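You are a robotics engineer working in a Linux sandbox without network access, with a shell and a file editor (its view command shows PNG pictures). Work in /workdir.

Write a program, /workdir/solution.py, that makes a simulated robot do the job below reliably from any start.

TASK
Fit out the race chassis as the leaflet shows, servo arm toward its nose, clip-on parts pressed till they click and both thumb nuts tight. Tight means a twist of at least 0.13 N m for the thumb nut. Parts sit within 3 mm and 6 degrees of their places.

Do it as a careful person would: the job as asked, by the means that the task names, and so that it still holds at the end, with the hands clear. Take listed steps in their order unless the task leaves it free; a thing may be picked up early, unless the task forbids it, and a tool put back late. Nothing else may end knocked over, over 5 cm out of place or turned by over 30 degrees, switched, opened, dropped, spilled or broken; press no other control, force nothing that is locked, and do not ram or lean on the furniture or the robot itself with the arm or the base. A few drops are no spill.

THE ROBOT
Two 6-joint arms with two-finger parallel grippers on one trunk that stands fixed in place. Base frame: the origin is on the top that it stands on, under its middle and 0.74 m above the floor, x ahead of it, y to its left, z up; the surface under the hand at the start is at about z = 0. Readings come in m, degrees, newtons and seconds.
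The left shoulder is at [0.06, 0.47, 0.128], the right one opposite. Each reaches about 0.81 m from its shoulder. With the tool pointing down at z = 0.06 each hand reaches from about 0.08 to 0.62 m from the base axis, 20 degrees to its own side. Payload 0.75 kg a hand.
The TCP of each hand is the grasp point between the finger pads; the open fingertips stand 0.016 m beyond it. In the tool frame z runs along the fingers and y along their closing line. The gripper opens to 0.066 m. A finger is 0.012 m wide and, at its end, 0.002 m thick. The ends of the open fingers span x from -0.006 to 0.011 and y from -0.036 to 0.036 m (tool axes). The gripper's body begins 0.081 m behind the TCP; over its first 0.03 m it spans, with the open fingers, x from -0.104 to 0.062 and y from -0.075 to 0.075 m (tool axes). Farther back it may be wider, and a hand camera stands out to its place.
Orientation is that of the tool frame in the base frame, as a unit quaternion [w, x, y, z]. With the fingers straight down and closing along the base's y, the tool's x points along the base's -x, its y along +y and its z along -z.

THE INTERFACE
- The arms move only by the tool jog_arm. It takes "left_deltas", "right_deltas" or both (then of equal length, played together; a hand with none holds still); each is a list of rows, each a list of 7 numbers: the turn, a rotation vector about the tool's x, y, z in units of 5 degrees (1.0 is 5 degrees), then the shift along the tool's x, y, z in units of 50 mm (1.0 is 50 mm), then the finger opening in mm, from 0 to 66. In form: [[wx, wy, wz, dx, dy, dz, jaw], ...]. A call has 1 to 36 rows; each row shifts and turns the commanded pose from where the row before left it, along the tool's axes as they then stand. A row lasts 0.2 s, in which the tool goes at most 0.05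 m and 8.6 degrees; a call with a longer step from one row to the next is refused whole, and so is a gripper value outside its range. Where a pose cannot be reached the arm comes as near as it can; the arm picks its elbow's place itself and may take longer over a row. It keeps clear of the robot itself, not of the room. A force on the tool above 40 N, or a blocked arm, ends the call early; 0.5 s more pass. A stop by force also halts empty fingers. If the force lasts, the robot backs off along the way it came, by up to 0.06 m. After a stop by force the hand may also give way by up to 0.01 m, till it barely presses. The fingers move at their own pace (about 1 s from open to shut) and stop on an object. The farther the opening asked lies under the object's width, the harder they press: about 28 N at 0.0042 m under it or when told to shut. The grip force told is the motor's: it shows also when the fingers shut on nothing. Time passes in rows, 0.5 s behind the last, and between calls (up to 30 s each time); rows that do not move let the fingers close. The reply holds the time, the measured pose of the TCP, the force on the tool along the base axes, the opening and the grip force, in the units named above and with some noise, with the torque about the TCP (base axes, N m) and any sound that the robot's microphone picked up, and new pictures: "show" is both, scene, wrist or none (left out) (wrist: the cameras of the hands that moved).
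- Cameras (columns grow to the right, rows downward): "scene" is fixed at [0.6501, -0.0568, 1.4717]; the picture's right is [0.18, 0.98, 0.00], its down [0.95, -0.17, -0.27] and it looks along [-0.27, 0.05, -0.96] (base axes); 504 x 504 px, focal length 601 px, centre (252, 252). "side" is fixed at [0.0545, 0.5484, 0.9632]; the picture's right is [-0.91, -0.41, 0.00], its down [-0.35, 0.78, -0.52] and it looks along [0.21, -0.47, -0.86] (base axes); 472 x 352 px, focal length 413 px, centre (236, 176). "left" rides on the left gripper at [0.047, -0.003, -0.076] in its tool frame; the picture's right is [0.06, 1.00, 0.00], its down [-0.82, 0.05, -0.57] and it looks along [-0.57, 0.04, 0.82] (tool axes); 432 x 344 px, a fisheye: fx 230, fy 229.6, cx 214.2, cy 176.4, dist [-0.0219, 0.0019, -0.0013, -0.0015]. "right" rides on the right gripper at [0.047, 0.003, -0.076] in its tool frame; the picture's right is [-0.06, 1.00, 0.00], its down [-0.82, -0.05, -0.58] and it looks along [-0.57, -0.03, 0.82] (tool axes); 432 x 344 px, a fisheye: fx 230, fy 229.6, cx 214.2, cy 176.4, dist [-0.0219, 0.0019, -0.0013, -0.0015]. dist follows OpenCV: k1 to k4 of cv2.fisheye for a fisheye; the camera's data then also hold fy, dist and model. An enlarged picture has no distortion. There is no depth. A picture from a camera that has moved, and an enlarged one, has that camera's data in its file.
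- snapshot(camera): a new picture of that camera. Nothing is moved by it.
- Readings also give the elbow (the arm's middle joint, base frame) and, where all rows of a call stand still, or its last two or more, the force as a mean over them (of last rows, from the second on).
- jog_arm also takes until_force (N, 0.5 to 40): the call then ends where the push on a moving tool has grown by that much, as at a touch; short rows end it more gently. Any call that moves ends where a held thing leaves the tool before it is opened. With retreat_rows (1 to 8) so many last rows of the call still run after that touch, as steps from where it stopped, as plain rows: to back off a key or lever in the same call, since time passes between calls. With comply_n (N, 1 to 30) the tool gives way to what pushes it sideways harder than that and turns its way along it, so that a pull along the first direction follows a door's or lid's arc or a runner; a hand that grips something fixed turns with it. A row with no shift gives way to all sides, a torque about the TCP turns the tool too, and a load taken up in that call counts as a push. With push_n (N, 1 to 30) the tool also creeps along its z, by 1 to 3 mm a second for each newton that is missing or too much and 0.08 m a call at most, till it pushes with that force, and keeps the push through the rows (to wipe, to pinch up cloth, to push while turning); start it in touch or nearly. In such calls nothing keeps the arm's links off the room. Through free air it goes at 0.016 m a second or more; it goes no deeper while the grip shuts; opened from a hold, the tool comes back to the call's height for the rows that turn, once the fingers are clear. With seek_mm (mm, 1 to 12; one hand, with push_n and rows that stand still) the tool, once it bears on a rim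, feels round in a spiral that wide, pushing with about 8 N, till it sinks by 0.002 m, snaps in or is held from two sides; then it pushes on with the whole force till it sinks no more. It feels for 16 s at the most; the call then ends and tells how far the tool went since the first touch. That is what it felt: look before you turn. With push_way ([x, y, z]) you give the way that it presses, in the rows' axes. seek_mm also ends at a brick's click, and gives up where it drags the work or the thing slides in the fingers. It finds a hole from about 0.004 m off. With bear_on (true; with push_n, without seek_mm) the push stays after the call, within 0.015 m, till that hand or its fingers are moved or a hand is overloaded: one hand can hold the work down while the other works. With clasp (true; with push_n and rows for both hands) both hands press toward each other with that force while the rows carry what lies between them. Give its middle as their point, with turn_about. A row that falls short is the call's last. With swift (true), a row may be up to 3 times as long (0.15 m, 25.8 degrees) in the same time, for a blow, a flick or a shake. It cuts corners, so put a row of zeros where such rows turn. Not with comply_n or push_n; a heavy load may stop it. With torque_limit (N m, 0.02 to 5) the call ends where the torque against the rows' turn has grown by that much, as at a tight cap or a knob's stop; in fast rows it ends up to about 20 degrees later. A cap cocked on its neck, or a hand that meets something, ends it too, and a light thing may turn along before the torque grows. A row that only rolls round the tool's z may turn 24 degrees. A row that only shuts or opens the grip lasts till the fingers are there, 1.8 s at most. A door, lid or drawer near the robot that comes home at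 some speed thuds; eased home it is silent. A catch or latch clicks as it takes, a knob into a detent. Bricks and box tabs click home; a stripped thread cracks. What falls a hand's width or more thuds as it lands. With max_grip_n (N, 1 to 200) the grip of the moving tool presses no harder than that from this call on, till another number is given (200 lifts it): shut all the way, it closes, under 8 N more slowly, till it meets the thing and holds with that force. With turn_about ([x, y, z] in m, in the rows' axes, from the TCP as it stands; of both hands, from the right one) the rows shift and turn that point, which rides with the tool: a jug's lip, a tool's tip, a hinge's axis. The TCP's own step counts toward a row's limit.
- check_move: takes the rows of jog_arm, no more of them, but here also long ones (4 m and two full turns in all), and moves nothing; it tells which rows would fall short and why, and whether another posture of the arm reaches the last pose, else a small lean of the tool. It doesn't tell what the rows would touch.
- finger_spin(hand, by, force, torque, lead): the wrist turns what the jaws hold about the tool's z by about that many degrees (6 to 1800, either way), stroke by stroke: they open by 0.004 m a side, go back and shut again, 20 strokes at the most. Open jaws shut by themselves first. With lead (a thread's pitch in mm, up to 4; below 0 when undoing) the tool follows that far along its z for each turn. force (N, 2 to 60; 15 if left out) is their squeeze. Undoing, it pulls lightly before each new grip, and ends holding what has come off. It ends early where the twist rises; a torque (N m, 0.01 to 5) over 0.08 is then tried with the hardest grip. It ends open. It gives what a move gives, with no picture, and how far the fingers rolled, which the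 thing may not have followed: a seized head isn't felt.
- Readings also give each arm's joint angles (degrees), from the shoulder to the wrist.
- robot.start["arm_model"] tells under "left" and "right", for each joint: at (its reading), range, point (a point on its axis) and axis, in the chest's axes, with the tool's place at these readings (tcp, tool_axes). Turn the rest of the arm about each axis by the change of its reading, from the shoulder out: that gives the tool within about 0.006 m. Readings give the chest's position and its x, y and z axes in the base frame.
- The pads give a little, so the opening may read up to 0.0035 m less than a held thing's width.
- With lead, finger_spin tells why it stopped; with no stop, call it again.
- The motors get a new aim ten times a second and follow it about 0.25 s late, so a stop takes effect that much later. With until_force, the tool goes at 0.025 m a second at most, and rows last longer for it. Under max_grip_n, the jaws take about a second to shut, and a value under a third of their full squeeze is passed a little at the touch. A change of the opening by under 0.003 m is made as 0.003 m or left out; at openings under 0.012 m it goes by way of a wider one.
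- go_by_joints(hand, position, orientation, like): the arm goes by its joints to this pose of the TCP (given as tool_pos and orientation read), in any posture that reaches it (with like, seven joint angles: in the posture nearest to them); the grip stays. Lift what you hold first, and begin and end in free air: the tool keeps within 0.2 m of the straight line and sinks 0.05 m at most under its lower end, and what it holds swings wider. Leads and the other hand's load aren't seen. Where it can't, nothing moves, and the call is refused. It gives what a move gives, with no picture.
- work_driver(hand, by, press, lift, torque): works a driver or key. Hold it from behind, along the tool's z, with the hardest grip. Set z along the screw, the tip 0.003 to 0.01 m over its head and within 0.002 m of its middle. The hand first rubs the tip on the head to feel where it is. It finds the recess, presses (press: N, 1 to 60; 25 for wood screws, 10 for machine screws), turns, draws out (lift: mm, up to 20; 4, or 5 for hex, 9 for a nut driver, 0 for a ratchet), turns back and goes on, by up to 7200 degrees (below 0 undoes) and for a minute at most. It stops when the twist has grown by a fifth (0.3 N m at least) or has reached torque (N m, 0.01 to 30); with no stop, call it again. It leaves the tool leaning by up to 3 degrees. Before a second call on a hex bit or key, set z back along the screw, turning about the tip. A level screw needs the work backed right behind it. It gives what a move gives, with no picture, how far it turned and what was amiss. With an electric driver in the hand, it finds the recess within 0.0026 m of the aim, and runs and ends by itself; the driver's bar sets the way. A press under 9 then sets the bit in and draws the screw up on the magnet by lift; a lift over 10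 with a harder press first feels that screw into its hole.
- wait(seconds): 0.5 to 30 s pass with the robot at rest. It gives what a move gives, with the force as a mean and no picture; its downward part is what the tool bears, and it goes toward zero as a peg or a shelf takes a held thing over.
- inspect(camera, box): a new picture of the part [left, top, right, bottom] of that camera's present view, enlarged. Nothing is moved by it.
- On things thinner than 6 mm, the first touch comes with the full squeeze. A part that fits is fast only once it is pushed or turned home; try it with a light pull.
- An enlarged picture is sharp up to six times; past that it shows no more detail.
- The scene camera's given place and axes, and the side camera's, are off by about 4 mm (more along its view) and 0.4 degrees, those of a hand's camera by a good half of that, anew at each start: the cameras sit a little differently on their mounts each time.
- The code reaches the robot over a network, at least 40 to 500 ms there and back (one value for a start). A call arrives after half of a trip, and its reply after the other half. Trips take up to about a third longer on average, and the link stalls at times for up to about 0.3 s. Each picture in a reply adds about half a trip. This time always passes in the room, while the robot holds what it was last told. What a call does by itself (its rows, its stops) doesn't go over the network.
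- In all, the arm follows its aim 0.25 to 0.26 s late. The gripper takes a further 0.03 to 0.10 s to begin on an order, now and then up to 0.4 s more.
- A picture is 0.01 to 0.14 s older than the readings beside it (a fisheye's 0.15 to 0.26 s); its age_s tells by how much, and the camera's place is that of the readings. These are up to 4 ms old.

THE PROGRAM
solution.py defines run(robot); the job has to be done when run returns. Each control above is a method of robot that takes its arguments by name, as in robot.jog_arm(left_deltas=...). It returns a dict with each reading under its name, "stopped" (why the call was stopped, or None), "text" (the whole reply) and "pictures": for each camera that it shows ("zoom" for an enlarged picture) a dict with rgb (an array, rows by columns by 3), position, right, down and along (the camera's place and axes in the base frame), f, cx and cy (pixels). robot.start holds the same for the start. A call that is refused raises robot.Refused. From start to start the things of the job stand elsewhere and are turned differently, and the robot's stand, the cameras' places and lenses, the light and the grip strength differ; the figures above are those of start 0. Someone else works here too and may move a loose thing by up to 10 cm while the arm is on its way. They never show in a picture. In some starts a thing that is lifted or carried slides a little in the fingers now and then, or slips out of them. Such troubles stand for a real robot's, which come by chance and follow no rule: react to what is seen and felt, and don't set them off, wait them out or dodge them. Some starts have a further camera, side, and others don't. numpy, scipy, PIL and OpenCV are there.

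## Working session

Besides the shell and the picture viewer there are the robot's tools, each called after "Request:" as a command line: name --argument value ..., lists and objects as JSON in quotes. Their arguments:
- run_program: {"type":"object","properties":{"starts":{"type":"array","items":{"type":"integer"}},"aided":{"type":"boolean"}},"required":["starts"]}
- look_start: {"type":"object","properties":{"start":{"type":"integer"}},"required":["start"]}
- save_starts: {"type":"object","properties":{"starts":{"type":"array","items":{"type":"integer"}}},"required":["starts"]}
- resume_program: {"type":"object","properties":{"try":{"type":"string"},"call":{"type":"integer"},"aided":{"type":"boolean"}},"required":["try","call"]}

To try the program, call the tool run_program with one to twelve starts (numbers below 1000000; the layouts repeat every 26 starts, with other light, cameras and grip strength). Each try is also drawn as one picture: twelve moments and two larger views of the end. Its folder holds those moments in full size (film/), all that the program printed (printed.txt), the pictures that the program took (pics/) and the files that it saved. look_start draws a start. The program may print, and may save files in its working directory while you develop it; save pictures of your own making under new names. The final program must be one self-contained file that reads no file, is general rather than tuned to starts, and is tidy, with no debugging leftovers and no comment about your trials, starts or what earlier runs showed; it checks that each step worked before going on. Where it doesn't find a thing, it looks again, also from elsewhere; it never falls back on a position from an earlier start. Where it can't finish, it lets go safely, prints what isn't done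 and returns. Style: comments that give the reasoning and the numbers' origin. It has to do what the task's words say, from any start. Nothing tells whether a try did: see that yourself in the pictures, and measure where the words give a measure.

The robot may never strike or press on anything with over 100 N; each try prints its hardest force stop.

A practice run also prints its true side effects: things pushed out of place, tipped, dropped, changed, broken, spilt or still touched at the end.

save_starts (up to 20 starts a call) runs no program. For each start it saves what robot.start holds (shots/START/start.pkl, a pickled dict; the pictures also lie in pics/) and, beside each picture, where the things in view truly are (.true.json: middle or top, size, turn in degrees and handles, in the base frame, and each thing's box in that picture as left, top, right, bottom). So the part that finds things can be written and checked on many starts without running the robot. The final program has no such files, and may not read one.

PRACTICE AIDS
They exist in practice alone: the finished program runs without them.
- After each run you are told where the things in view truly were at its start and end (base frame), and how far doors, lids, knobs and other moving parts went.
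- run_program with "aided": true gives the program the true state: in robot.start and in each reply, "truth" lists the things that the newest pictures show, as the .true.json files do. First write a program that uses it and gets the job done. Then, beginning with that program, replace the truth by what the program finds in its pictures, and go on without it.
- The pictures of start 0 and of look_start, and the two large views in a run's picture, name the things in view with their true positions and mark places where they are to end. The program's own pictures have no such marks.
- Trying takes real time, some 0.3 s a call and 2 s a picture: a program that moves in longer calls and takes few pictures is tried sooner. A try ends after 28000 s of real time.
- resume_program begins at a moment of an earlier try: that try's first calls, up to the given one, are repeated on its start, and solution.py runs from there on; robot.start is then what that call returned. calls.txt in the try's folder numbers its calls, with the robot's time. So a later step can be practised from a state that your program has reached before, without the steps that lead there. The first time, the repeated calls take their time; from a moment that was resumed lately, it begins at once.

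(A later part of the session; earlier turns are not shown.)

View /workdir/pics/m.png

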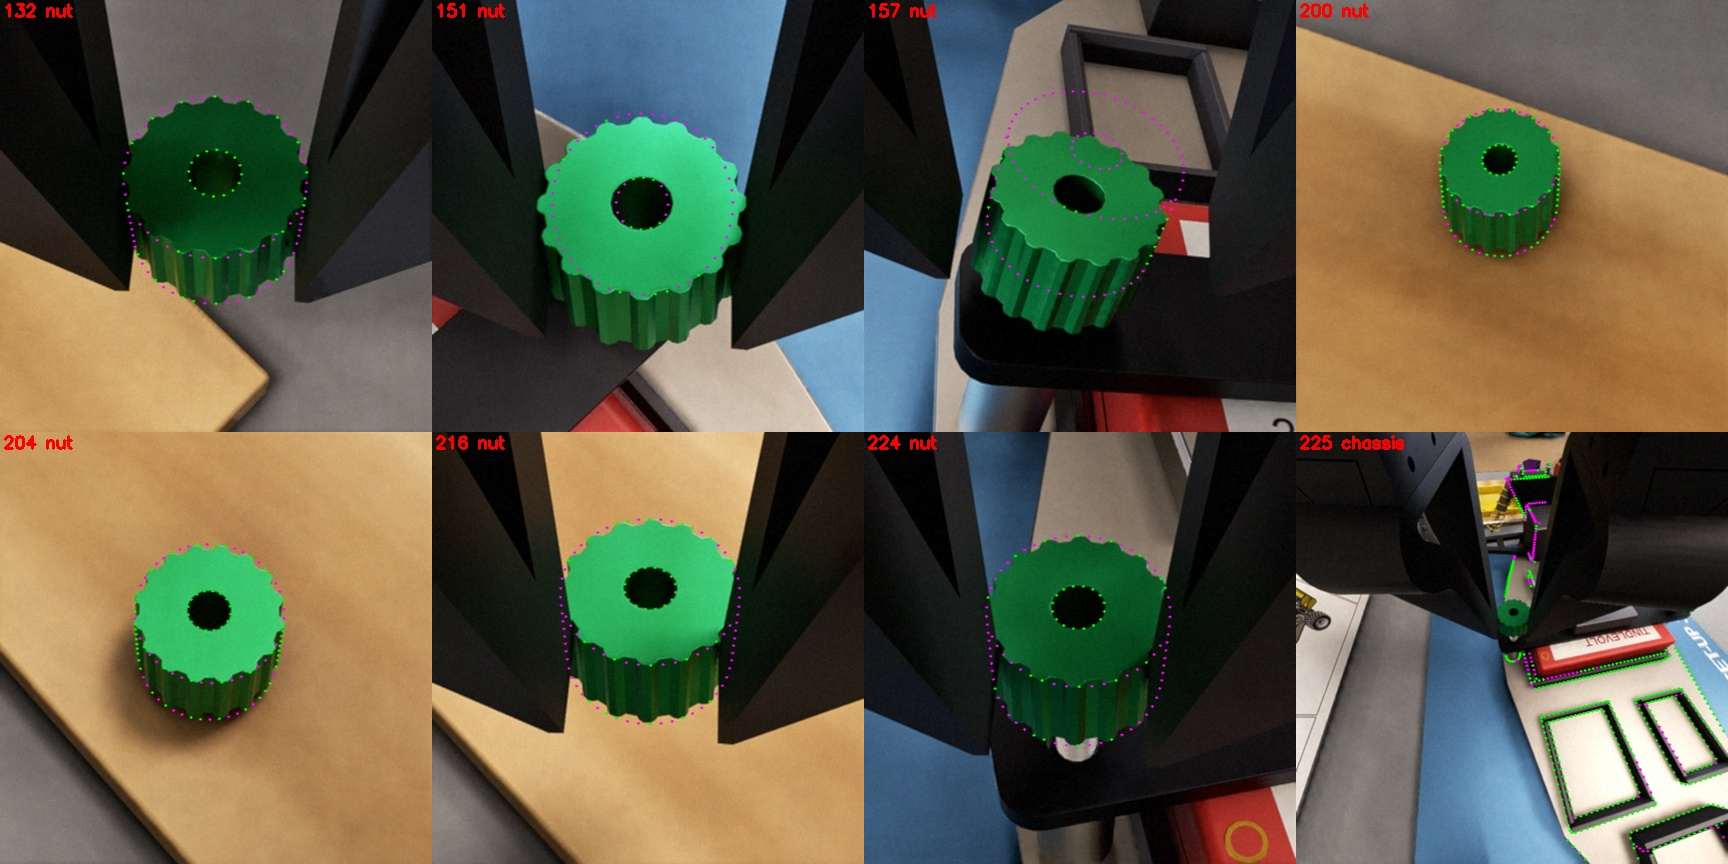

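```bash
cd /workdir; ls; wc -l src/*.py *.py
```

```text
armfit.py
base0.py
build.py
ch0.pkl
ch1.pkl
ch2.pkl
dev.py
fit_chassis.py
fit_parts.py
p1.py
parts0.pkl
pics
plot.py
rec.py
runs
shots
showlog.py
solution.py
src
start0
sv.py
t1.py
t10.py
t11.py
t12.py
t2.py
t3.py
t4.py
t5.py
t6.py
t7.py
t8.py
t9.py
tools.py
wing.pkl
x1.py
x2.py
x3.py
x4.py
x5.py
    71 src/a_geometry.py
   155 src/b_shapes.py
   178 src/c_models.py
   229 src/d_vision.py
   274 src/e_arm.py
    42 src/f_calibration.py
    82 src/g_parts.py
    75 src/h_planning.py
   248 src/i_job.py
    37 armfit.py
    88 base0.py
     6 build.py
    74 dev.py
    44 fit_chassis.py
    71 fit_parts.py
     4 p1.py
    11 plot.py
    31 rec.py
    10 showlog.py
  1445 solution.py
     9 sv.py
    11 t1.py
    13 t10.py
    14 t11.py
     7 t12.py
     7 t2.py
    41 t3.py
    12 t4.py
    25 t5.py
    36 t6.py
    30 t7.py
    29 t8.py
    18 t9.py
    20 tools.py
    14 x1.py
    28 x2.py
    14 x3.py
    28 x4.py
    46 x5.py
  3577 total
```

```bash
cd /workdir; cat src/a_geometry.py src/b_shapes.py src/c_models.py
```

```text
import functools
import itertools
import math

import cv2
import numpy as np
from scipy.spatial.transform import Rotation

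# ----------------------------------------------------------------------------
# Poses: 4 x 4 matrices. Lengths are in mm and angles in degrees throughout.
# ----------------------------------------------------------------------------

X, Y, Z = np.eye(3)


def unit(v):
    v = np.asarray(v, float)
    return v / np.maximum(np.linalg.norm(v, axis=-1, keepdims=True), 1e-12)


def pose(rotation=None, place=(0, 0, 0)):
    T = np.eye(4)
    if rotation is not None:
        T[:3, :3] = rotation
    T[:3, 3] = place
    return T


def shift(x=0.0, y=0.0, z=0.0):
    return pose(place=(x, y, z))


def turn(vector):
    """The pose that turns about this vector by its length."""
    return pose(cv2.Rodrigues(np.radians(np.asarray(vector, float)))[0])


def turn_of(T):
    return Rotation.from_matrix(T[:3, :3]).as_rotvec(degrees=True)


def inv(T):
    return pose(T[:3, :3].T, -T[:3, :3].T @ T[:3, 3])


def apply(T, points):
    return np.asarray(points, float) @ T[:3, :3].T + T[:3, 3]


def nudge(T, step, about):
    """T, turned by step[:3] about a point and shifted by step[3:], both in outer axes."""
    return shift(*(about + step[3:])) @ turn(step[:3]) @ shift(*-about) @ T


def gap(T, T0, point=(0, 0, 0)):
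    """The step that takes T0 to T, about a point that is given in their own frame."""
    return np.r_[turn_of(T @ inv(T0)), apply(T, point) - apply(T0, point)]


def angle(a, b):
    return math.degrees(math.acos(np.clip(unit(a) @ unit(b), -1, 1)))


def wrap(degrees, period=360):
    return (degrees + period / 2) % period - period / 2


def length(v):
    return float(np.linalg.norm(v))


# ----------------------------------------------------------------------------
# Shapes: convex solids and flat marks, with points sampled along their edges.
# ----------------------------------------------------------------------------

def rect(x, y, corner=0.0, at=(0, 0)):
    """Outline of a rectangle, x by y, with rounded corners."""
    steps = (0, 22.5, 45, 67.5, 90) if corner else (45,)
    return np.array([[at[0] + sx * (x / 2 - corner) + corner * math.cos(math.radians(90 * k + a)),
                      at[1] + sy * (y / 2 - corner) + corner * math.sin(math.radians(90 * k + a))]
                     for k, (sx, sy) in enumerate([(1, 1), (-1, 1), (-1, -1), (1, -1)])
                     for a in steps])


def disc(diameter, at=(0, 0), sides=24):
    a = (np.arange(sides) + 0.5) * 2 * np.pi / sides
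    return np.c_[np.cos(a), np.sin(a)] * diameter / (1 + math.cos(np.pi / sides)) + at


def ring(outline, level, axis=2):
    """An outline laid across an axis: (x, y) across z, (y, z) across x, (x, z) across y."""
    return np.insert(np.asarray(outline, float), axis, level, axis=1)


class Solid:
    """The convex body between two rings of corners, grown by a rounding radius."""

    def __init__(self, low, high, colour, rounding=0.0, edges='ends sides'):
        self.colour, self.rounding, self.creased = colour, rounding, 'outline' not in edges
        self.corners = np.r_[low, high]
        middle = self.corners.mean(0)
        low2, high2 = np.roll(low, -1, 0), np.roll(high, -1, 0)
        self.faces = [low, high] + list(np.stack([low, low2, high2, high], 1))
        normals = unit([np.cross(f - f[0], np.roll(f, -1, 0) - f[0]).sum(0) for f in self.faces])
        anchors = np.array([f.mean(0) for f in self.faces])
        normals *= np.sign(((anchors - middle) * normals).sum(1))[:, None]
        self.planes = np.c_[normals, (normals * anchors).sum(1) + rounding]
        self.edges = []
        for k, side in enumerate(normals[2:]):
            if 'ends' in edges or 'low' in edges:
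                self.edges.append((low[k], low2[k], side, normals[0]))
            if 'ends' in edges or 'high' in edges:
                self.edges.append((high[k], high2[k], side, normals[1]))
            if 'sides' in edges:
                self.edges.append((low[k], high[k], side, normals[2:][k - 1]))


class Mark:
    """A flat patch on a face: a label, a stripe, the mouth of a hole."""

    def __init__(self, corners, normal, colour):
        self.colour, self.rounding, self.planes, self.creased = colour, 0.0, None, True
        self.corners = corners
        self.faces, self.normal = [corners], np.asarray(normal, float)
        self.edges = [(a, b, self.normal, self.normal)
                      for a, b in zip(corners, np.roll(corners, -1, 0))]


def prism(outline, low, high, colour, axis=2, edges='ends sides'):
    return Solid(ring(outline, low, axis), ring(outline, high, axis), colour, edges=edges)


def rod(diameter, low, high, colour, at=(0, 0), axis=2, edges='ends sides', tip=None):
    """A cylinder, or a cone if the diameter of its tip is given."""
    sides = 32 if diameter > 25 else 24 if diameter > 9 else 16
    return Solid(ring(disc(diameter, at, sides), low, axis),
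                 ring(disc(tip or diameter, at, sides), high, axis), colour, edges=edges)


def box(x, y, low, high, colour, at=(0, 0), rounding=0.0, edges='ends sides'):
    outline = rect(x - 2 * rounding, y - 2 * rounding, at=at)
    return Solid(ring(outline, low + rounding), ring(outline, high - rounding), colour,
                 rounding, edges)


def mark(outline, level, colour, axis=2, facing=1):
    return Mark(ring(outline, level, axis), np.eye(3)[axis] * facing, colour)


class Shape:
    """A rigid set of solids and marks."""

    def __init__(self, pieces, spacing=1.5):
        self.pieces = pieces
        self.solids = [p for p in pieces if p.planes is not None]
        self.planes = np.concatenate([s.planes for s in self.solids])
        self.first_plane = np.cumsum([0] + [len(s.planes) for s in self.solids[:-1]])
        # For lines of sight, a rounded solid counts as the largest sharp one that fits in it.
        self.cores = self.planes.astype(np.float32)
        self.cores[:, 3] -= np.concatenate([[0.43 * s.rounding] * len(s.planes) for s in self.solids])
        self.corners = np.concatenate([s.corners + s.rounding * np.sign(s.corners - s.corners.mean(0))
                                       for s in self.solids])
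        self.middle = (self.corners.min(0) + self.corners.max(0)) / 2
        self.radius = np.linalg.norm(self.corners - self.middle, axis=1).max()
        rows = []
        for index, piece in enumerate(pieces):
            centre = piece.corners.mean(0)
            for a, b, n1, n2 in piece.edges:
                count = self.samples_on(a, b, spacing)
                along = unit(b - a)
                out = (a + b) / 2 - centre if piece.planes is None else n1 + n2
                out = unit(out - along * (out @ along))
                share = min(1.0, length(b - a) / spacing)
                for t in (np.arange(count) + 0.5) / count:
                    rows.append(np.r_[a + t * (b - a), along, n1, n2, out,
                                      piece.rounding, share, index])
        rows = np.array(rows).reshape(-1, 18)
        self.point, self.along, self.n1, self.n2, self.out = np.split(rows[:, :15], 5, axis=1)
        self.rounding, self.share, self.piece = rows[:, 15], rows[:, 16], rows[:, 17].astype(int)
        self.is_mark = np.array([p.planes is None for p in pieces])[self.piece]
        self.colour = np.array([p.colour for p in pieces])[self.piece]
        # Facets that meet at under 25 degrees stand for a round face, which has no crease.
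        self.sharp = self.is_mark | ((self.n1 * self.n2).sum(1) < math.cos(math.radians(25)))
        self.sharp &= np.array([p.creased for p in pieces])[self.piece]

    @staticmethod
    def samples_on(a, b, spacing):
        return max(1, round(length(b - a) / spacing))

    def apart(self, T, U):
        """How far the shape's corners lie apart in two poses, at the most."""
        return np.linalg.norm(apply(T, self.corners) - apply(U, self.corners), axis=1).max()

    def spans(self, eye, points, grow=0.0):
        """Where the rays from eye (0) to points (1) enter and leave each solid."""
        planes = self.cores
        rate = (points - eye).astype(np.float32) @ planes[:, :3].T
        rate[np.abs(rate) < 1e-9] = 1e-9
        t = (planes[:, 3] + np.float32(grow) - planes[:, :3] @ eye.astype(np.float32)) / rate
        return (np.maximum.reduceat(np.where(rate < 0, t, 0), self.first_plane, axis=1),
                np.minimum.reduceat(np.where(rate > 0, t, 9), self.first_plane, axis=1))

    def hides(self, eye, points, grow=-0.15):
        enter, leave = self.spans(eye, points, grow)
        return ((enter < leave) & (enter < 1)).any(1)

    def distance(self, points):
        """Distance of points from the shape; a little short of the truth off its edges."""
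        over = points @ self.planes[:, :3].T - self.planes[:, 3]
        return np.maximum.reduceat(over, self.first_plane, axis=1).min(1)

    def edge_points(self, eye, which):
        """The chosen samples as seen from eye: place, outward way, is outline, faces the eye."""
        sight = unit(eye - self.point[which])
        out, along = self.out[which], self.along[which]
        c1, c2 = (self.n1[which] * sight).sum(1), (self.n2[which] * sight).sum(1)
        outline = (c1 > 0) != (c2 > 0)
        across = unit(np.cross(along, sight))
        across *= np.where((across * out).sum(1) < 0, -1, 1)[:, None]
        # The outline of a rounded edge lies where the line of sight grazes it.
        place = self.point[which] + self.rounding[which, None] * np.where(outline[:, None], across, out)
        # A crease next to a face that is seen edge-on can't be told from the outline.
        crease = self.sharp[which] & (np.minimum(c1, c2) > 0.12)
        return place, across, outline, outline | crease


# ----------------------------------------------------------------------------
# The kit. All sizes were measured in enlarged hand-camera pictures, to about 0.2 mm.
# The chassis frame has its origin on the plate, in the middle of the battery's pocket, with
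# y toward the nose and z up. Each part is drawn in these axes as it sits in the leaflet.
# ----------------------------------------------------------------------------

OUTLINE = 'ends sides outline'

# The way the colour (red, green, blue) changes on leaving a face of each kind.
LEAVING = {
    'any': (0, 0, 0), 'metal': (0, 0, 0), 'dark': (1, 1, 1), 'white': (-1, -1, -1),
    'plate': (-1, 0, 0), 'red': (-1, 1, 0), 'green': (3, -4, 1), 'blue': (1, 0, -1),
    'yellow': (0, -1, 1), 'purple': (-1, 2, -1), 'orange': (-1, 0, 1), 'brass': (-1, 0, 1),
}


def pocket(x, y, height, at):
    """A frame of four walls, 3 thick, with a lead-in on the inner top edge."""
    walls = []
    for s in (1, -1):
        def section(middle, half):
            return [(middle + s * (half - inward), z) for inward, z in
                    [(0, 0), (0, height), (1.35, height), (3, height - 1.1), (3, 0)]]
        walls.append(prism(section(at[1], y / 2), at[0] - x / 2, at[0] + x / 2, 'dark', 0, OUTLINE))
        walls.append(prism(section(at[0], x / 2), at[1] - y / 2 + 3, at[1] + y / 2 - 3, 'dark', 1,
                           'sides outline'))
    return walls


def chassis_pieces():
    half = [(23.5, -142), (47.3, -82.3), (67.85, -18.8), (67.85, 18.9), (53.9, 93.2), (19, 135)]
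    pieces = [prism(half + [(-x, y) for x, y in half[::-1]], -2.5, 0, 'plate', edges='high')]
    pieces += pocket(103, 54, 8, (0, 0)) + pocket(31, 41, 6, (-29, 68))
    pieces += pocket(44, 47, 6, (29, 68)) + pocket(47, 27, 12, (0, 112))
    for s in (1, -1):
        stud, peg = (60 * s, 0), (16 * s, -175.8)
        cradle = [(6.8, 0), (12.4, 4.5), (17.3, 10.5), (22.3, 10.5), (22.3, 0)]
        pieces += [
            rod(10.7, 0, 24.6, 'any', stud),
            rod(4.85, 24.6, 38.95, 'any', stud, edges='sides'),
            rod(4.85, 38.95, 39.95, 'any', stud, edges='sides high', tip=2.8),
            rod(5.3, 58.6, 67.8, 'any', peg, edges='sides'),
            rod(5.3, 67.8, 70.1, 'any', peg, edges='sides high', tip=3.3),
            prism([(-61.85 + s * y, z) for y, z in cradle], -15, 15, 'any', axis=0),
            prism([(s * x, z) for x, z in [(26.5, 0), (26.5, 3.6), (27.85, 11.6), (27.9, 0)]],
                  -77, -46.7, 'any', axis=1),
        ]
        # Wheels, shocks and wishbones only count as being in the way.
        pieces += [
            prism(disc(86, (152, 23), 12), 87 * s, 118 * s, 'any', 0, ''),
            prism(disc(92, (-133, 25), 12), 77 * s, 124 * s, 'any', 0, ''),
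            box(66, 34, -4, 26, 'any', (53 * s, 155), edges=''),
            box(60, 34, -4, 28, 'any', (48 * s, -133), edges=''),
            Solid(ring(rect(18, 18, at=(55 * s, 167)), 5), ring(rect(16, 16, at=(29 * s, 167)), 66),
                  'any', edges=''),
            Solid(ring(rect(18, 18, at=(55 * s, -151)), 5), ring(rect(16, 16, at=(29 * s, -151)), 72),
                  'any', edges=''),
        ]
    return pieces + [
        box(47.8, 33.8, 55.6, 58.6, 'dark', (0, -180.7), 0.5),                  # the wing's plate
        box(35.7, 39.8, 0, 47.6, 'dark', (0, -119.8), 1.8),                     # gearbox
        box(33.5, 41.3, 0, 29.5, 'dark', (0, 154.8), 1.7),                      # bulkhead
        prism([(-11, 20), (11, 20), (38, 71), (-38, 71)], -143.8, -139.8, 'dark', 1),
        prism([(-10, 20), (10, 20), (39, 62.4), (-39, 62.4)], 156.1, 160.1, 'dark', 1),
        rod(51.5, -38, -30.8, 'any', (-95.9, 27), axis=0),                      # spur gear
        box(78, 22, -3, 8, 'any', (0, 186), edges=''),                          # bumper
        box(264, 360, -26, -17, 'any', (0, 10), edges=''),                      # the jig
    ]


def controller_pieces():
    rim = [box(3, 37, 18.6, 21.4, 'metal', (17 * s, 0)) for s in (1, -1)]
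    rim += [box(31, 3, 18.6, 21.4, 'metal', (0, 17 * s)) for s in (1, -1)]
    stripes = [mark(rect(28.2, 1.26, at=(0, 3.02 * k)), 18.6, 'dark') for k in range(-4, 5)]
    return [box(37, 40, 0, 7.7, 'dark', rounding=0.3),
            box(37, 40, 7.7, 18.6, 'metal', rounding=0.3)] + rim + stripes


def receiver_pieces():
    sockets = [mark(rect(3.3, 3.35, at=(5 * k, -14)), 16, 'any') for k in (-1.5, -0.5, 0.5, 1.5)]
    return [box(24, 34, 0, 16, 'green', rounding=1.2, edges=OUTLINE)] + sockets


def servo_pieces():
    return [box(40, 20, 0, 36.5, 'dark', rounding=1),
            box(40.2, 20.2, 10.2, 25.4, 'purple', edges='ends'),
            box(54.2, 18, 26.5, 28.8, 'dark', rounding=0.5),
            rod(15, 36.5, 39.2, 'any', (10, 0)),
            rod(5.9, 39.2, 42.8, 'brass', (10, 0), edges='sides low'),
            rod(5.9, 42.8, 44, 'brass', (10, 0), edges='sides high', tip=4.5),
            mark(rect(18.2, 17.2, at=(-9.1, 0)), 36.5, 'purple')]


def fan_pieces():
    screws = [mark(disc(2.2, (12 * a, 12 * b), 8), 10.9, 'any') for a in (1, -1) for b in (1, -1)]
    return [prism(rect(30, 30, 2), 0, 10.9, 'dark'), mark(disc(27.45), 10.9, 'dark'),
            mark(disc(10), 10.8, 'white')] + screws


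def cover_pieces():
    return [box(37.7, 47.7, 0, 20.6, 'blue', rounding=1)]


def servo_arm_pieces():
    lever = [(5.9, 0), (3.1, 22), (1.6, 23.9), (-1.6, 23.9), (-3.1, 22), (-5.9, 0)]
    return [rod(16, 0, 12, 'red', edges='sides low'), rod(16, 12, 12.9, 'red', tip=14),
            prism(lever, 7.1, 10.9, 'red'), mark(disc(2.7, (0, 19.5), 8), 10.9, 'any'),
            mark(disc(4.8, sides=12), 13.2, 'metal')]


def motor_pieces():
    def band(low, high, colour, diameter=36, edges='ends sides'):
        return rod(diameter, low, high, colour, (0, 18), 0, edges)
    rings = [band(x - 0.5, x + 0.5, 'any', 36.1, 'ends') for x in (-15.2, -12.1, 12.1, 15.2)]
    return [band(-26.1, -19.9, 'metal'), band(-19.9, 19.5, 'dark', edges='sides'),
            band(19.5, 26.3, 'orange'), band(-38.3, -30.9, 'brass', 13.6)] + rings


def heat_sink_pieces():
    pieces = []
    for k in range(-4, 5):
        y = k * 41.9 / 8
        if abs(k) == 4:
            pieces.append(box(28, 2.1, 0, 32, 'purple', (0, y)))
        else:
            pieces.append(box(28, 2.1, 7 + math.sqrt(20 ** 2 - y * y), 32, 'purple', (0, y), edges='high'))
    for a, b in itertools.pairwise(np.radians(np.linspace(0, 180, 11))):
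        arch = [(r * math.cos(t), 7 + r * math.sin(t)) for r, t in [(18.6, a), (18.6, b), (21, b), (21, a)]]
        pieces.append(prism(arch, -14, 14, 'purple', 0, 'ends outline'))
    return pieces


def battery_pieces():
    terminals = [mark(disc(5, (43.2, 15.7 * s), 12), 24.8, 'any') for s in (1, -1)]
    return [box(96, 47, 0, 24.8, 'red', rounding=1.7, edges=OUTLINE),
            mark(rect(76.4, 39, at=(-0.4, 0)), 24.8, 'white')] + terminals


def brace_pieces():
    holes = [mark(disc(6.4, (60 * s, 0), 12), 3.4, 'any') for s in (1, -1)]
    return [prism(rect(140, 18, 4.7), 0, 3.4, 'dark', edges=OUTLINE),
            box(43.2, 13.5, 2.4, 15.2, 'dark', rounding=1, edges='high sides')] + holes


def nut_pieces():
    return [rod(18.6, 0, 12, 'green'), mark(disc(5.4, sides=16), 12, 'dark')]


def wing_pieces():
    front, rear = 13.6, -40.6
    side = [(front, 0), (front, 12.9), (-8.7, 26.9), (rear, 26.7), (rear, 11.3), (-26.5, 0)]
    walls = [([(front, 0), (front, 2.2), (-26.5, 2.2), (-26.5, 0)], 'outline sides'),
             ([(front, 0), (front, 12), (front - 2.6, 12), (front - 2.6, 0)], 'sides'),
             ([(-26.5, 0), (-26.5, 2.2), (rear, 13.5), (rear, 11.3)], 'outline sides'),
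             ([(rear, 11.3), (rear, 25), (rear + 2.6, 25), (rear + 2.6, 11.3)], 'sides')]
    pieces = [prism(section, -74, 74, 'yellow', 0, edges) for section, edges in walls]
    for s in (1, -1):
        pieces += [prism(side, 74 * s, 77 * s, 'yellow', 0), prism(side, 43 * s, 46 * s, 'yellow', 0),
                   mark(disc(6.4, (16 * s, 0), 12), 2.2, 'any')]
    return pieces


def clamp_pieces():
    return [prism(rect(52, 16, 3), 0, 14, 'blue')]


def finger_pieces(jaw):
    """The fingers in the tool frame: wedges that lean in toward their thin tips at z = 16."""
    pieces = []
    for s in (1, -1):
        def section(z, back, front, inner, outer):
            near, far = s * (jaw / 2 + inner), s * (jaw / 2 + outer)
            return ring([(back, near), (front, near), (front, far), (back, far)], z)
        tip, waist = section(16, -5.5, 4.5, 0, 1.2), section(-20, -19, 11.5, 3.5, 17.3)
        knuckle, root = section(-38, -31, 27, 5, 26), section(-81, -28, 22, 5, 28)
        pieces += [Solid(tip, waist, 'dark', edges='low sides outline'),
                   Solid(waist, knuckle, 'dark', edges=''), Solid(knuckle, root, 'dark', edges='')]
    return pieces
```

```bash
cd /workdir; cat src/d_vision.py
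```

```text
# ----------------------------------------------------------------------------
# Fitting shapes to pictures
# ----------------------------------------------------------------------------

class Picture:
    """An enlarged picture, and the pose of its camera in some working frame."""

    def __init__(self, data, frame):
        self.rgb, self.f, self.frame = data['rgb'], data['f'], frame
        self.centre = np.array([data['cx'], data['cy']]) - 0.5
        self.size = self.rgb.shape[1::-1]
        self._slopes, self._nearness = {}, {}

    def project(self, points):
        local = apply(inv(self.frame), points)
        return local[..., :2] / np.maximum(local[..., 2:], 1.0) * self.f + self.centre

    def ray(self, pixel):
        pixel = np.asarray(pixel, float)
        local = np.concatenate([(pixel - self.centre) / self.f, np.ones_like(pixel[..., :1])], -1)
        return unit(local) @ self.frame[:3, :3].T

    def holds(self, pixels, margin=3):
        return ((pixels >= margin) & (pixels < np.subtract(self.size, margin + 1))).all(-1)

    def slopes(self, blur):
        """Colour slopes to the right and downward, in grey levels for a whole step."""
        if blur not in self._slopes:
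            smooth = cv2.GaussianBlur(self.rgb.astype(np.float32), (0, 0), blur)
            gain = math.hypot(blur, 0.8) * math.sqrt(2 * math.pi) / 8
            self._slopes[blur] = [cv2.Sobel(smooth, cv2.CV_32F, dx, 1 - dx, scale=gain)
                                  for dx in (1, 0)]
        return self._slopes[blur]

    def nearness(self, kind, scale):
        """For 16 ways of leaving a face of this kind: how near each pixel is to such an edge.

        The maps are shrunk by scale, and an edge counts for about three of their pixels.
        """
        if (kind, scale) not in self._nearness:
            small = cv2.resize(self.rgb.astype(np.float32), None, None, 1 / scale, 1 / scale, cv2.INTER_AREA)
            right, down = (cv2.Sobel(small, cv2.CV_32F, dx, 1 - dx, scale=0.25) for dx in (1, 0))
            maps = []
            for a in np.arange(16) * np.pi / 8:
                nx, ny = math.cos(a), math.sin(a)
                rise, skew = right * nx + down * ny, right * ny - down * nx
                size = np.maximum((rise ** 2).mean(2) - 3 * (skew ** 2).mean(2), 0)
                size *= np.where(rise @ LEAVING[kind] < 0, 0.03, 1)
                strength = size / (size + 22 ** 2)
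                spread = [cv2.dilate(strength, np.ones((n, n))) * w for n, w in [(1, 1), (3, 0.85), (5, 0.5)]]
                maps.append(np.pad(np.max(spread, 0), 1))
            self._nearness[kind, scale] = np.array(maps)
        return self._nearness[kind, scale]


def sample(image, pixels):
    pixels = pixels.astype(np.float32)
    return cv2.remap(image, pixels[..., 0], pixels[..., 1], cv2.INTER_LINEAR)


def visible_edges(shape, T, picture, others=(), stride=1):
    """Indices of the edge samples that the picture should show; others: (shape, pose) in the way."""
    eye = apply(inv(T), picture.frame[:3, 3])
    which = np.arange(0, len(shape.point), stride)
    place, _, _, faces = shape.edge_points(eye, which)
    keep = faces & picture.holds(picture.project(apply(T, place)))
    which, place = which[keep], place[keep]
    keep = ~shape.hides(eye, place + unit(eye - place) * 0.3)
    for other, at in others:
        to_other = inv(at) @ T
        keep[keep] = ~other.hides(apply(to_other, eye), apply(to_other, place[keep]), grow=0.6)
    return which[keep]


def project_edges(shape, T, picture, which):
    """Each sample's pixel, its outward normal there, whether it is on an outline, and its rates.

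    Rates: pixels across the edge for each degree of turn about the middle and each mm of shift.
    """
    place, across, outline, _ = shape.edge_points(apply(inv(T), picture.frame[:3, 3]), which)
    place, across = apply(T, place), across @ T[:3, :3].T
    pixel = picture.project(place)
    along = unit(picture.project(place + 0.1 * shape.along[which] @ T[:3, :3].T) - pixel)
    normal = along[:, ::-1] * (1, -1)
    outward = ((picture.project(place + 0.1 * across) - pixel) * normal).sum(1)
    push = across * (np.abs(outward) / 0.1)[:, None]
    rates = np.c_[np.cross(place - apply(T, shape.middle), push) * math.radians(1), push]
    return pixel, normal * np.where(outward < 0, -1, 1)[:, None], outline, rates


class Edges:
    """The edges that a picture shows within reach (pixels) of a shape's edge samples."""

    def __init__(self, shape, T, picture, which, reach):
        self.pixel, self.normal, self.outline, self.rates = project_edges(shape, T, picture, which)
        self.share = shape.share[which]

        blur = 0.8 if reach < 7 else 1.4 if reach < 16 else 2.2
        step = blur / 0.8 * 0.75
        offsets = np.arange(-math.ceil(reach / step) - 1, math.ceil(reach / step) + 2) * step
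        line = self.pixel[:, None] + offsets[:, None] * self.normal[:, None]
        right, down = (sample(s, line) for s in picture.slopes(blur))
        nx, ny = self.normal[:, 0, None, None], self.normal[:, 1, None, None]
        rise, skew = right * nx + down * ny, right * ny - down * nx
        # Steps that run more than 30 degrees off the edge's own way belong to something else.
        size = np.sqrt(np.maximum((rise ** 2).mean(2) - 3 * (skew ** 2).mean(2), 0))
        wanted = np.array([LEAVING[c] for c in shape.colour[which]])
        wanted *= (self.outline | shape.is_mark[which])[:, None]
        size *= np.where((rise * wanted[:, None]).sum(2) < 0, 0.25, 1)
        before, size, after = size[:, :-2], size[:, 1:-1], size[:, 2:]
        peak = (size > before) & (size >= after) & picture.holds(line[:, 1:-1], 2)
        bend = np.minimum(before + after - 2 * size, -1e-6)
        self.offset = offsets[1:-1] + np.clip((before - after) / (2 * bend), -1, 1) * step
        # Grain stays under 5 grey levels; from about 30 on a step is surely an edge.
        self.strength = peak * size ** 2 / (size ** 2 + 18 ** 2) * (size > 4)
        self.strength *= np.sqrt(size / np.maximum(size.max(1, keepdims=True), 1))

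    def match(self, moved, spread):
        """Each sample's likely offset and its weight, were the samples moved so far."""
        near = self.strength * np.exp(-0.5 * ((self.offset - moved[:, None]) / spread) ** 2)
        total = near.sum(1)
        return (near * self.offset).sum(1) / (total + 1e-9), self.share * total / (total + 0.1)


class Fit:
    def __init__(self, T, information, support, count):
        self.T, self.information, self.support, self.count = T, information, support, count


def fit(shape, T, pictures, reach, doubt, others=(), prior=None, stride=1, least=2.5):
    """Moves a shape from T onto the edges in the pictures.

    doubt: how far off (3 turns, 3 shifts) the prior pose may be; the prior is T if not given.
    """
    prior = T if prior is None else prior
    stiffness = np.diag(1 / np.square(doubt))
    information, support, count = np.zeros((6, 6)), 0.0, 0
    while True:
        sets = [Edges(shape, T, p, which, reach) for p in pictures
                for which in [visible_edges(shape, T, p, others, stride)] if len(which)]
        if not sets:
            return Fit(T, np.zeros((6, 6)), 0.0, 0)
        away, step = gap(T, prior, shape.middle), np.zeros(6)
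        for spread in np.geomspace(reach / 2, max(reach / 4.5, 0.7), 8):
            information, pull = np.zeros((6, 6)), np.zeros(6)
            for edges in sets:
                offset, weight = edges.match(edges.rates @ step, spread)
                # Neighbouring samples err alike, so each counts as if it were 3 spreads off.
                weighted = edges.rates.T * weight * stride / (3 * spread) ** 2
                information += weighted @ edges.rates
                pull += weighted @ offset
            step = np.linalg.solve(information + stiffness, pull - stiffness @ away)
        T = nudge(T, step, apply(T, shape.middle))
        if reach <= least:
            count = sum(e.share.sum() for e in sets)
            support = sum(e.match(e.rates @ step, 0.8)[1].sum() for e in sets) / count
            return Fit(T, information, support, count * stride)
        reach = max(least, reach * 0.6)


def search(shape, poses, shifts, pictures, coarse, others=(), stride=2, keep=4):
    """Tries every pose with every shift; returns the best few that differ, with their scores.

    coarse: the size of a pixel (mm) at which the pictures are compared.
    """
    found = []
    for T in poses:
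        total, count = np.zeros(len(shifts)), 1e-9
        for picture in pictures:
            which = visible_edges(shape, T, picture, others, stride)
            if len(which) < 5:
                continue
            pixel, normal, outline, _ = project_edges(shape, T, picture, which)
            middle = apply(T, shape.middle)
            local = apply(inv(picture.frame), middle)
            scale = max(1, round(2 * coarse * picture.f / local[2]) / 2)
            # A shift moves the outline as a whole and makes it grow or shrink.
            grown = local[2] / apply(inv(picture.frame), middle + shifts)[:, 2]
            at = picture.project(middle + shifts) + (pixel - picture.project(middle))[:, None] * grown[:, None]
            at = ((at + 0.5) / scale + 1).astype(int)
            way = np.round(np.arctan2(normal[:, 1], normal[:, 0]) * 8 / np.pi).astype(int) % 16
            kinds = np.where(outline | shape.is_mark[which], shape.colour[which], 'any')
            for kind in set(kinds):
                maps, those = picture.nearness(kind, scale), kinds == kind
                x, y = (np.clip(at[those, :, k], 0, maps.shape[2 - k] - 1) for k in (0, 1))
                total += shape.share[which[those]] @ maps[way[those, None], y, x]
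            count += shape.share[which].sum()
        found.append((total.max() / count, shift(*shifts[total.argmax()]) @ T))
    best = []
    for score, T in sorted(found, key=lambda f: -f[0]):
        if len(best) < keep and all(shape.apart(T, U) > 3 * coarse for _, U in best):
            best.append((score, T))
    return best


def grid(*ranges):
    return np.array(list(itertools.product(*ranges)), float)


def steps(reach, step):
    return np.arange(-math.floor(reach / step), math.floor(reach / step) + 1) * step


def slide(shape, T, picture, reach, others=(), stride=3):
    """The shift in pixels, up to reach, that lays a shape's edges best onto the picture's."""
    which = visible_edges(shape, T, picture, others, stride)
    if not len(which):
        return np.zeros(2), 0.0
    edges = Edges(shape, T, picture, which, 1)
    steps = np.arange(-reach, reach + 1, 3.0)
    shifts = np.stack(np.meshgrid(steps, steps), -1).reshape(-1, 2)
    right, down = (sample(s, edges.pixel[:, None] + shifts) for s in picture.slopes(2.2))
    nx, ny = edges.normal[:, 0, None, None], edges.normal[:, 1, None, None]
    rise, skew = right * nx + down * ny, right * ny - down * nx
    size = np.maximum((rise ** 2).mean(2) - 3 * (skew ** 2).mean(2), 0)
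    wanted = np.array([LEAVING[c] for c in shape.colour[which]])
    wanted *= (edges.outline | shape.is_mark[which])[:, None]
    size *= (rise * wanted[:, None]).sum(2) >= 0
    score = edges.share @ (size / (size + 30 ** 2)) / edges.share.sum()
    return shifts[score.argmax()], score.max()


def swing(T, picture, point, pixels):
    """T, swung about the camera so that a point of the working frame moves by so many pixels."""
    eye = picture.frame[:3, 3]
    a, b = unit(point - eye), picture.ray(picture.project(point) + pixels)
    return nudge(T, np.r_[unit(np.cross(a, b)) * angle(a, b), 0, 0, 0], eye)
```

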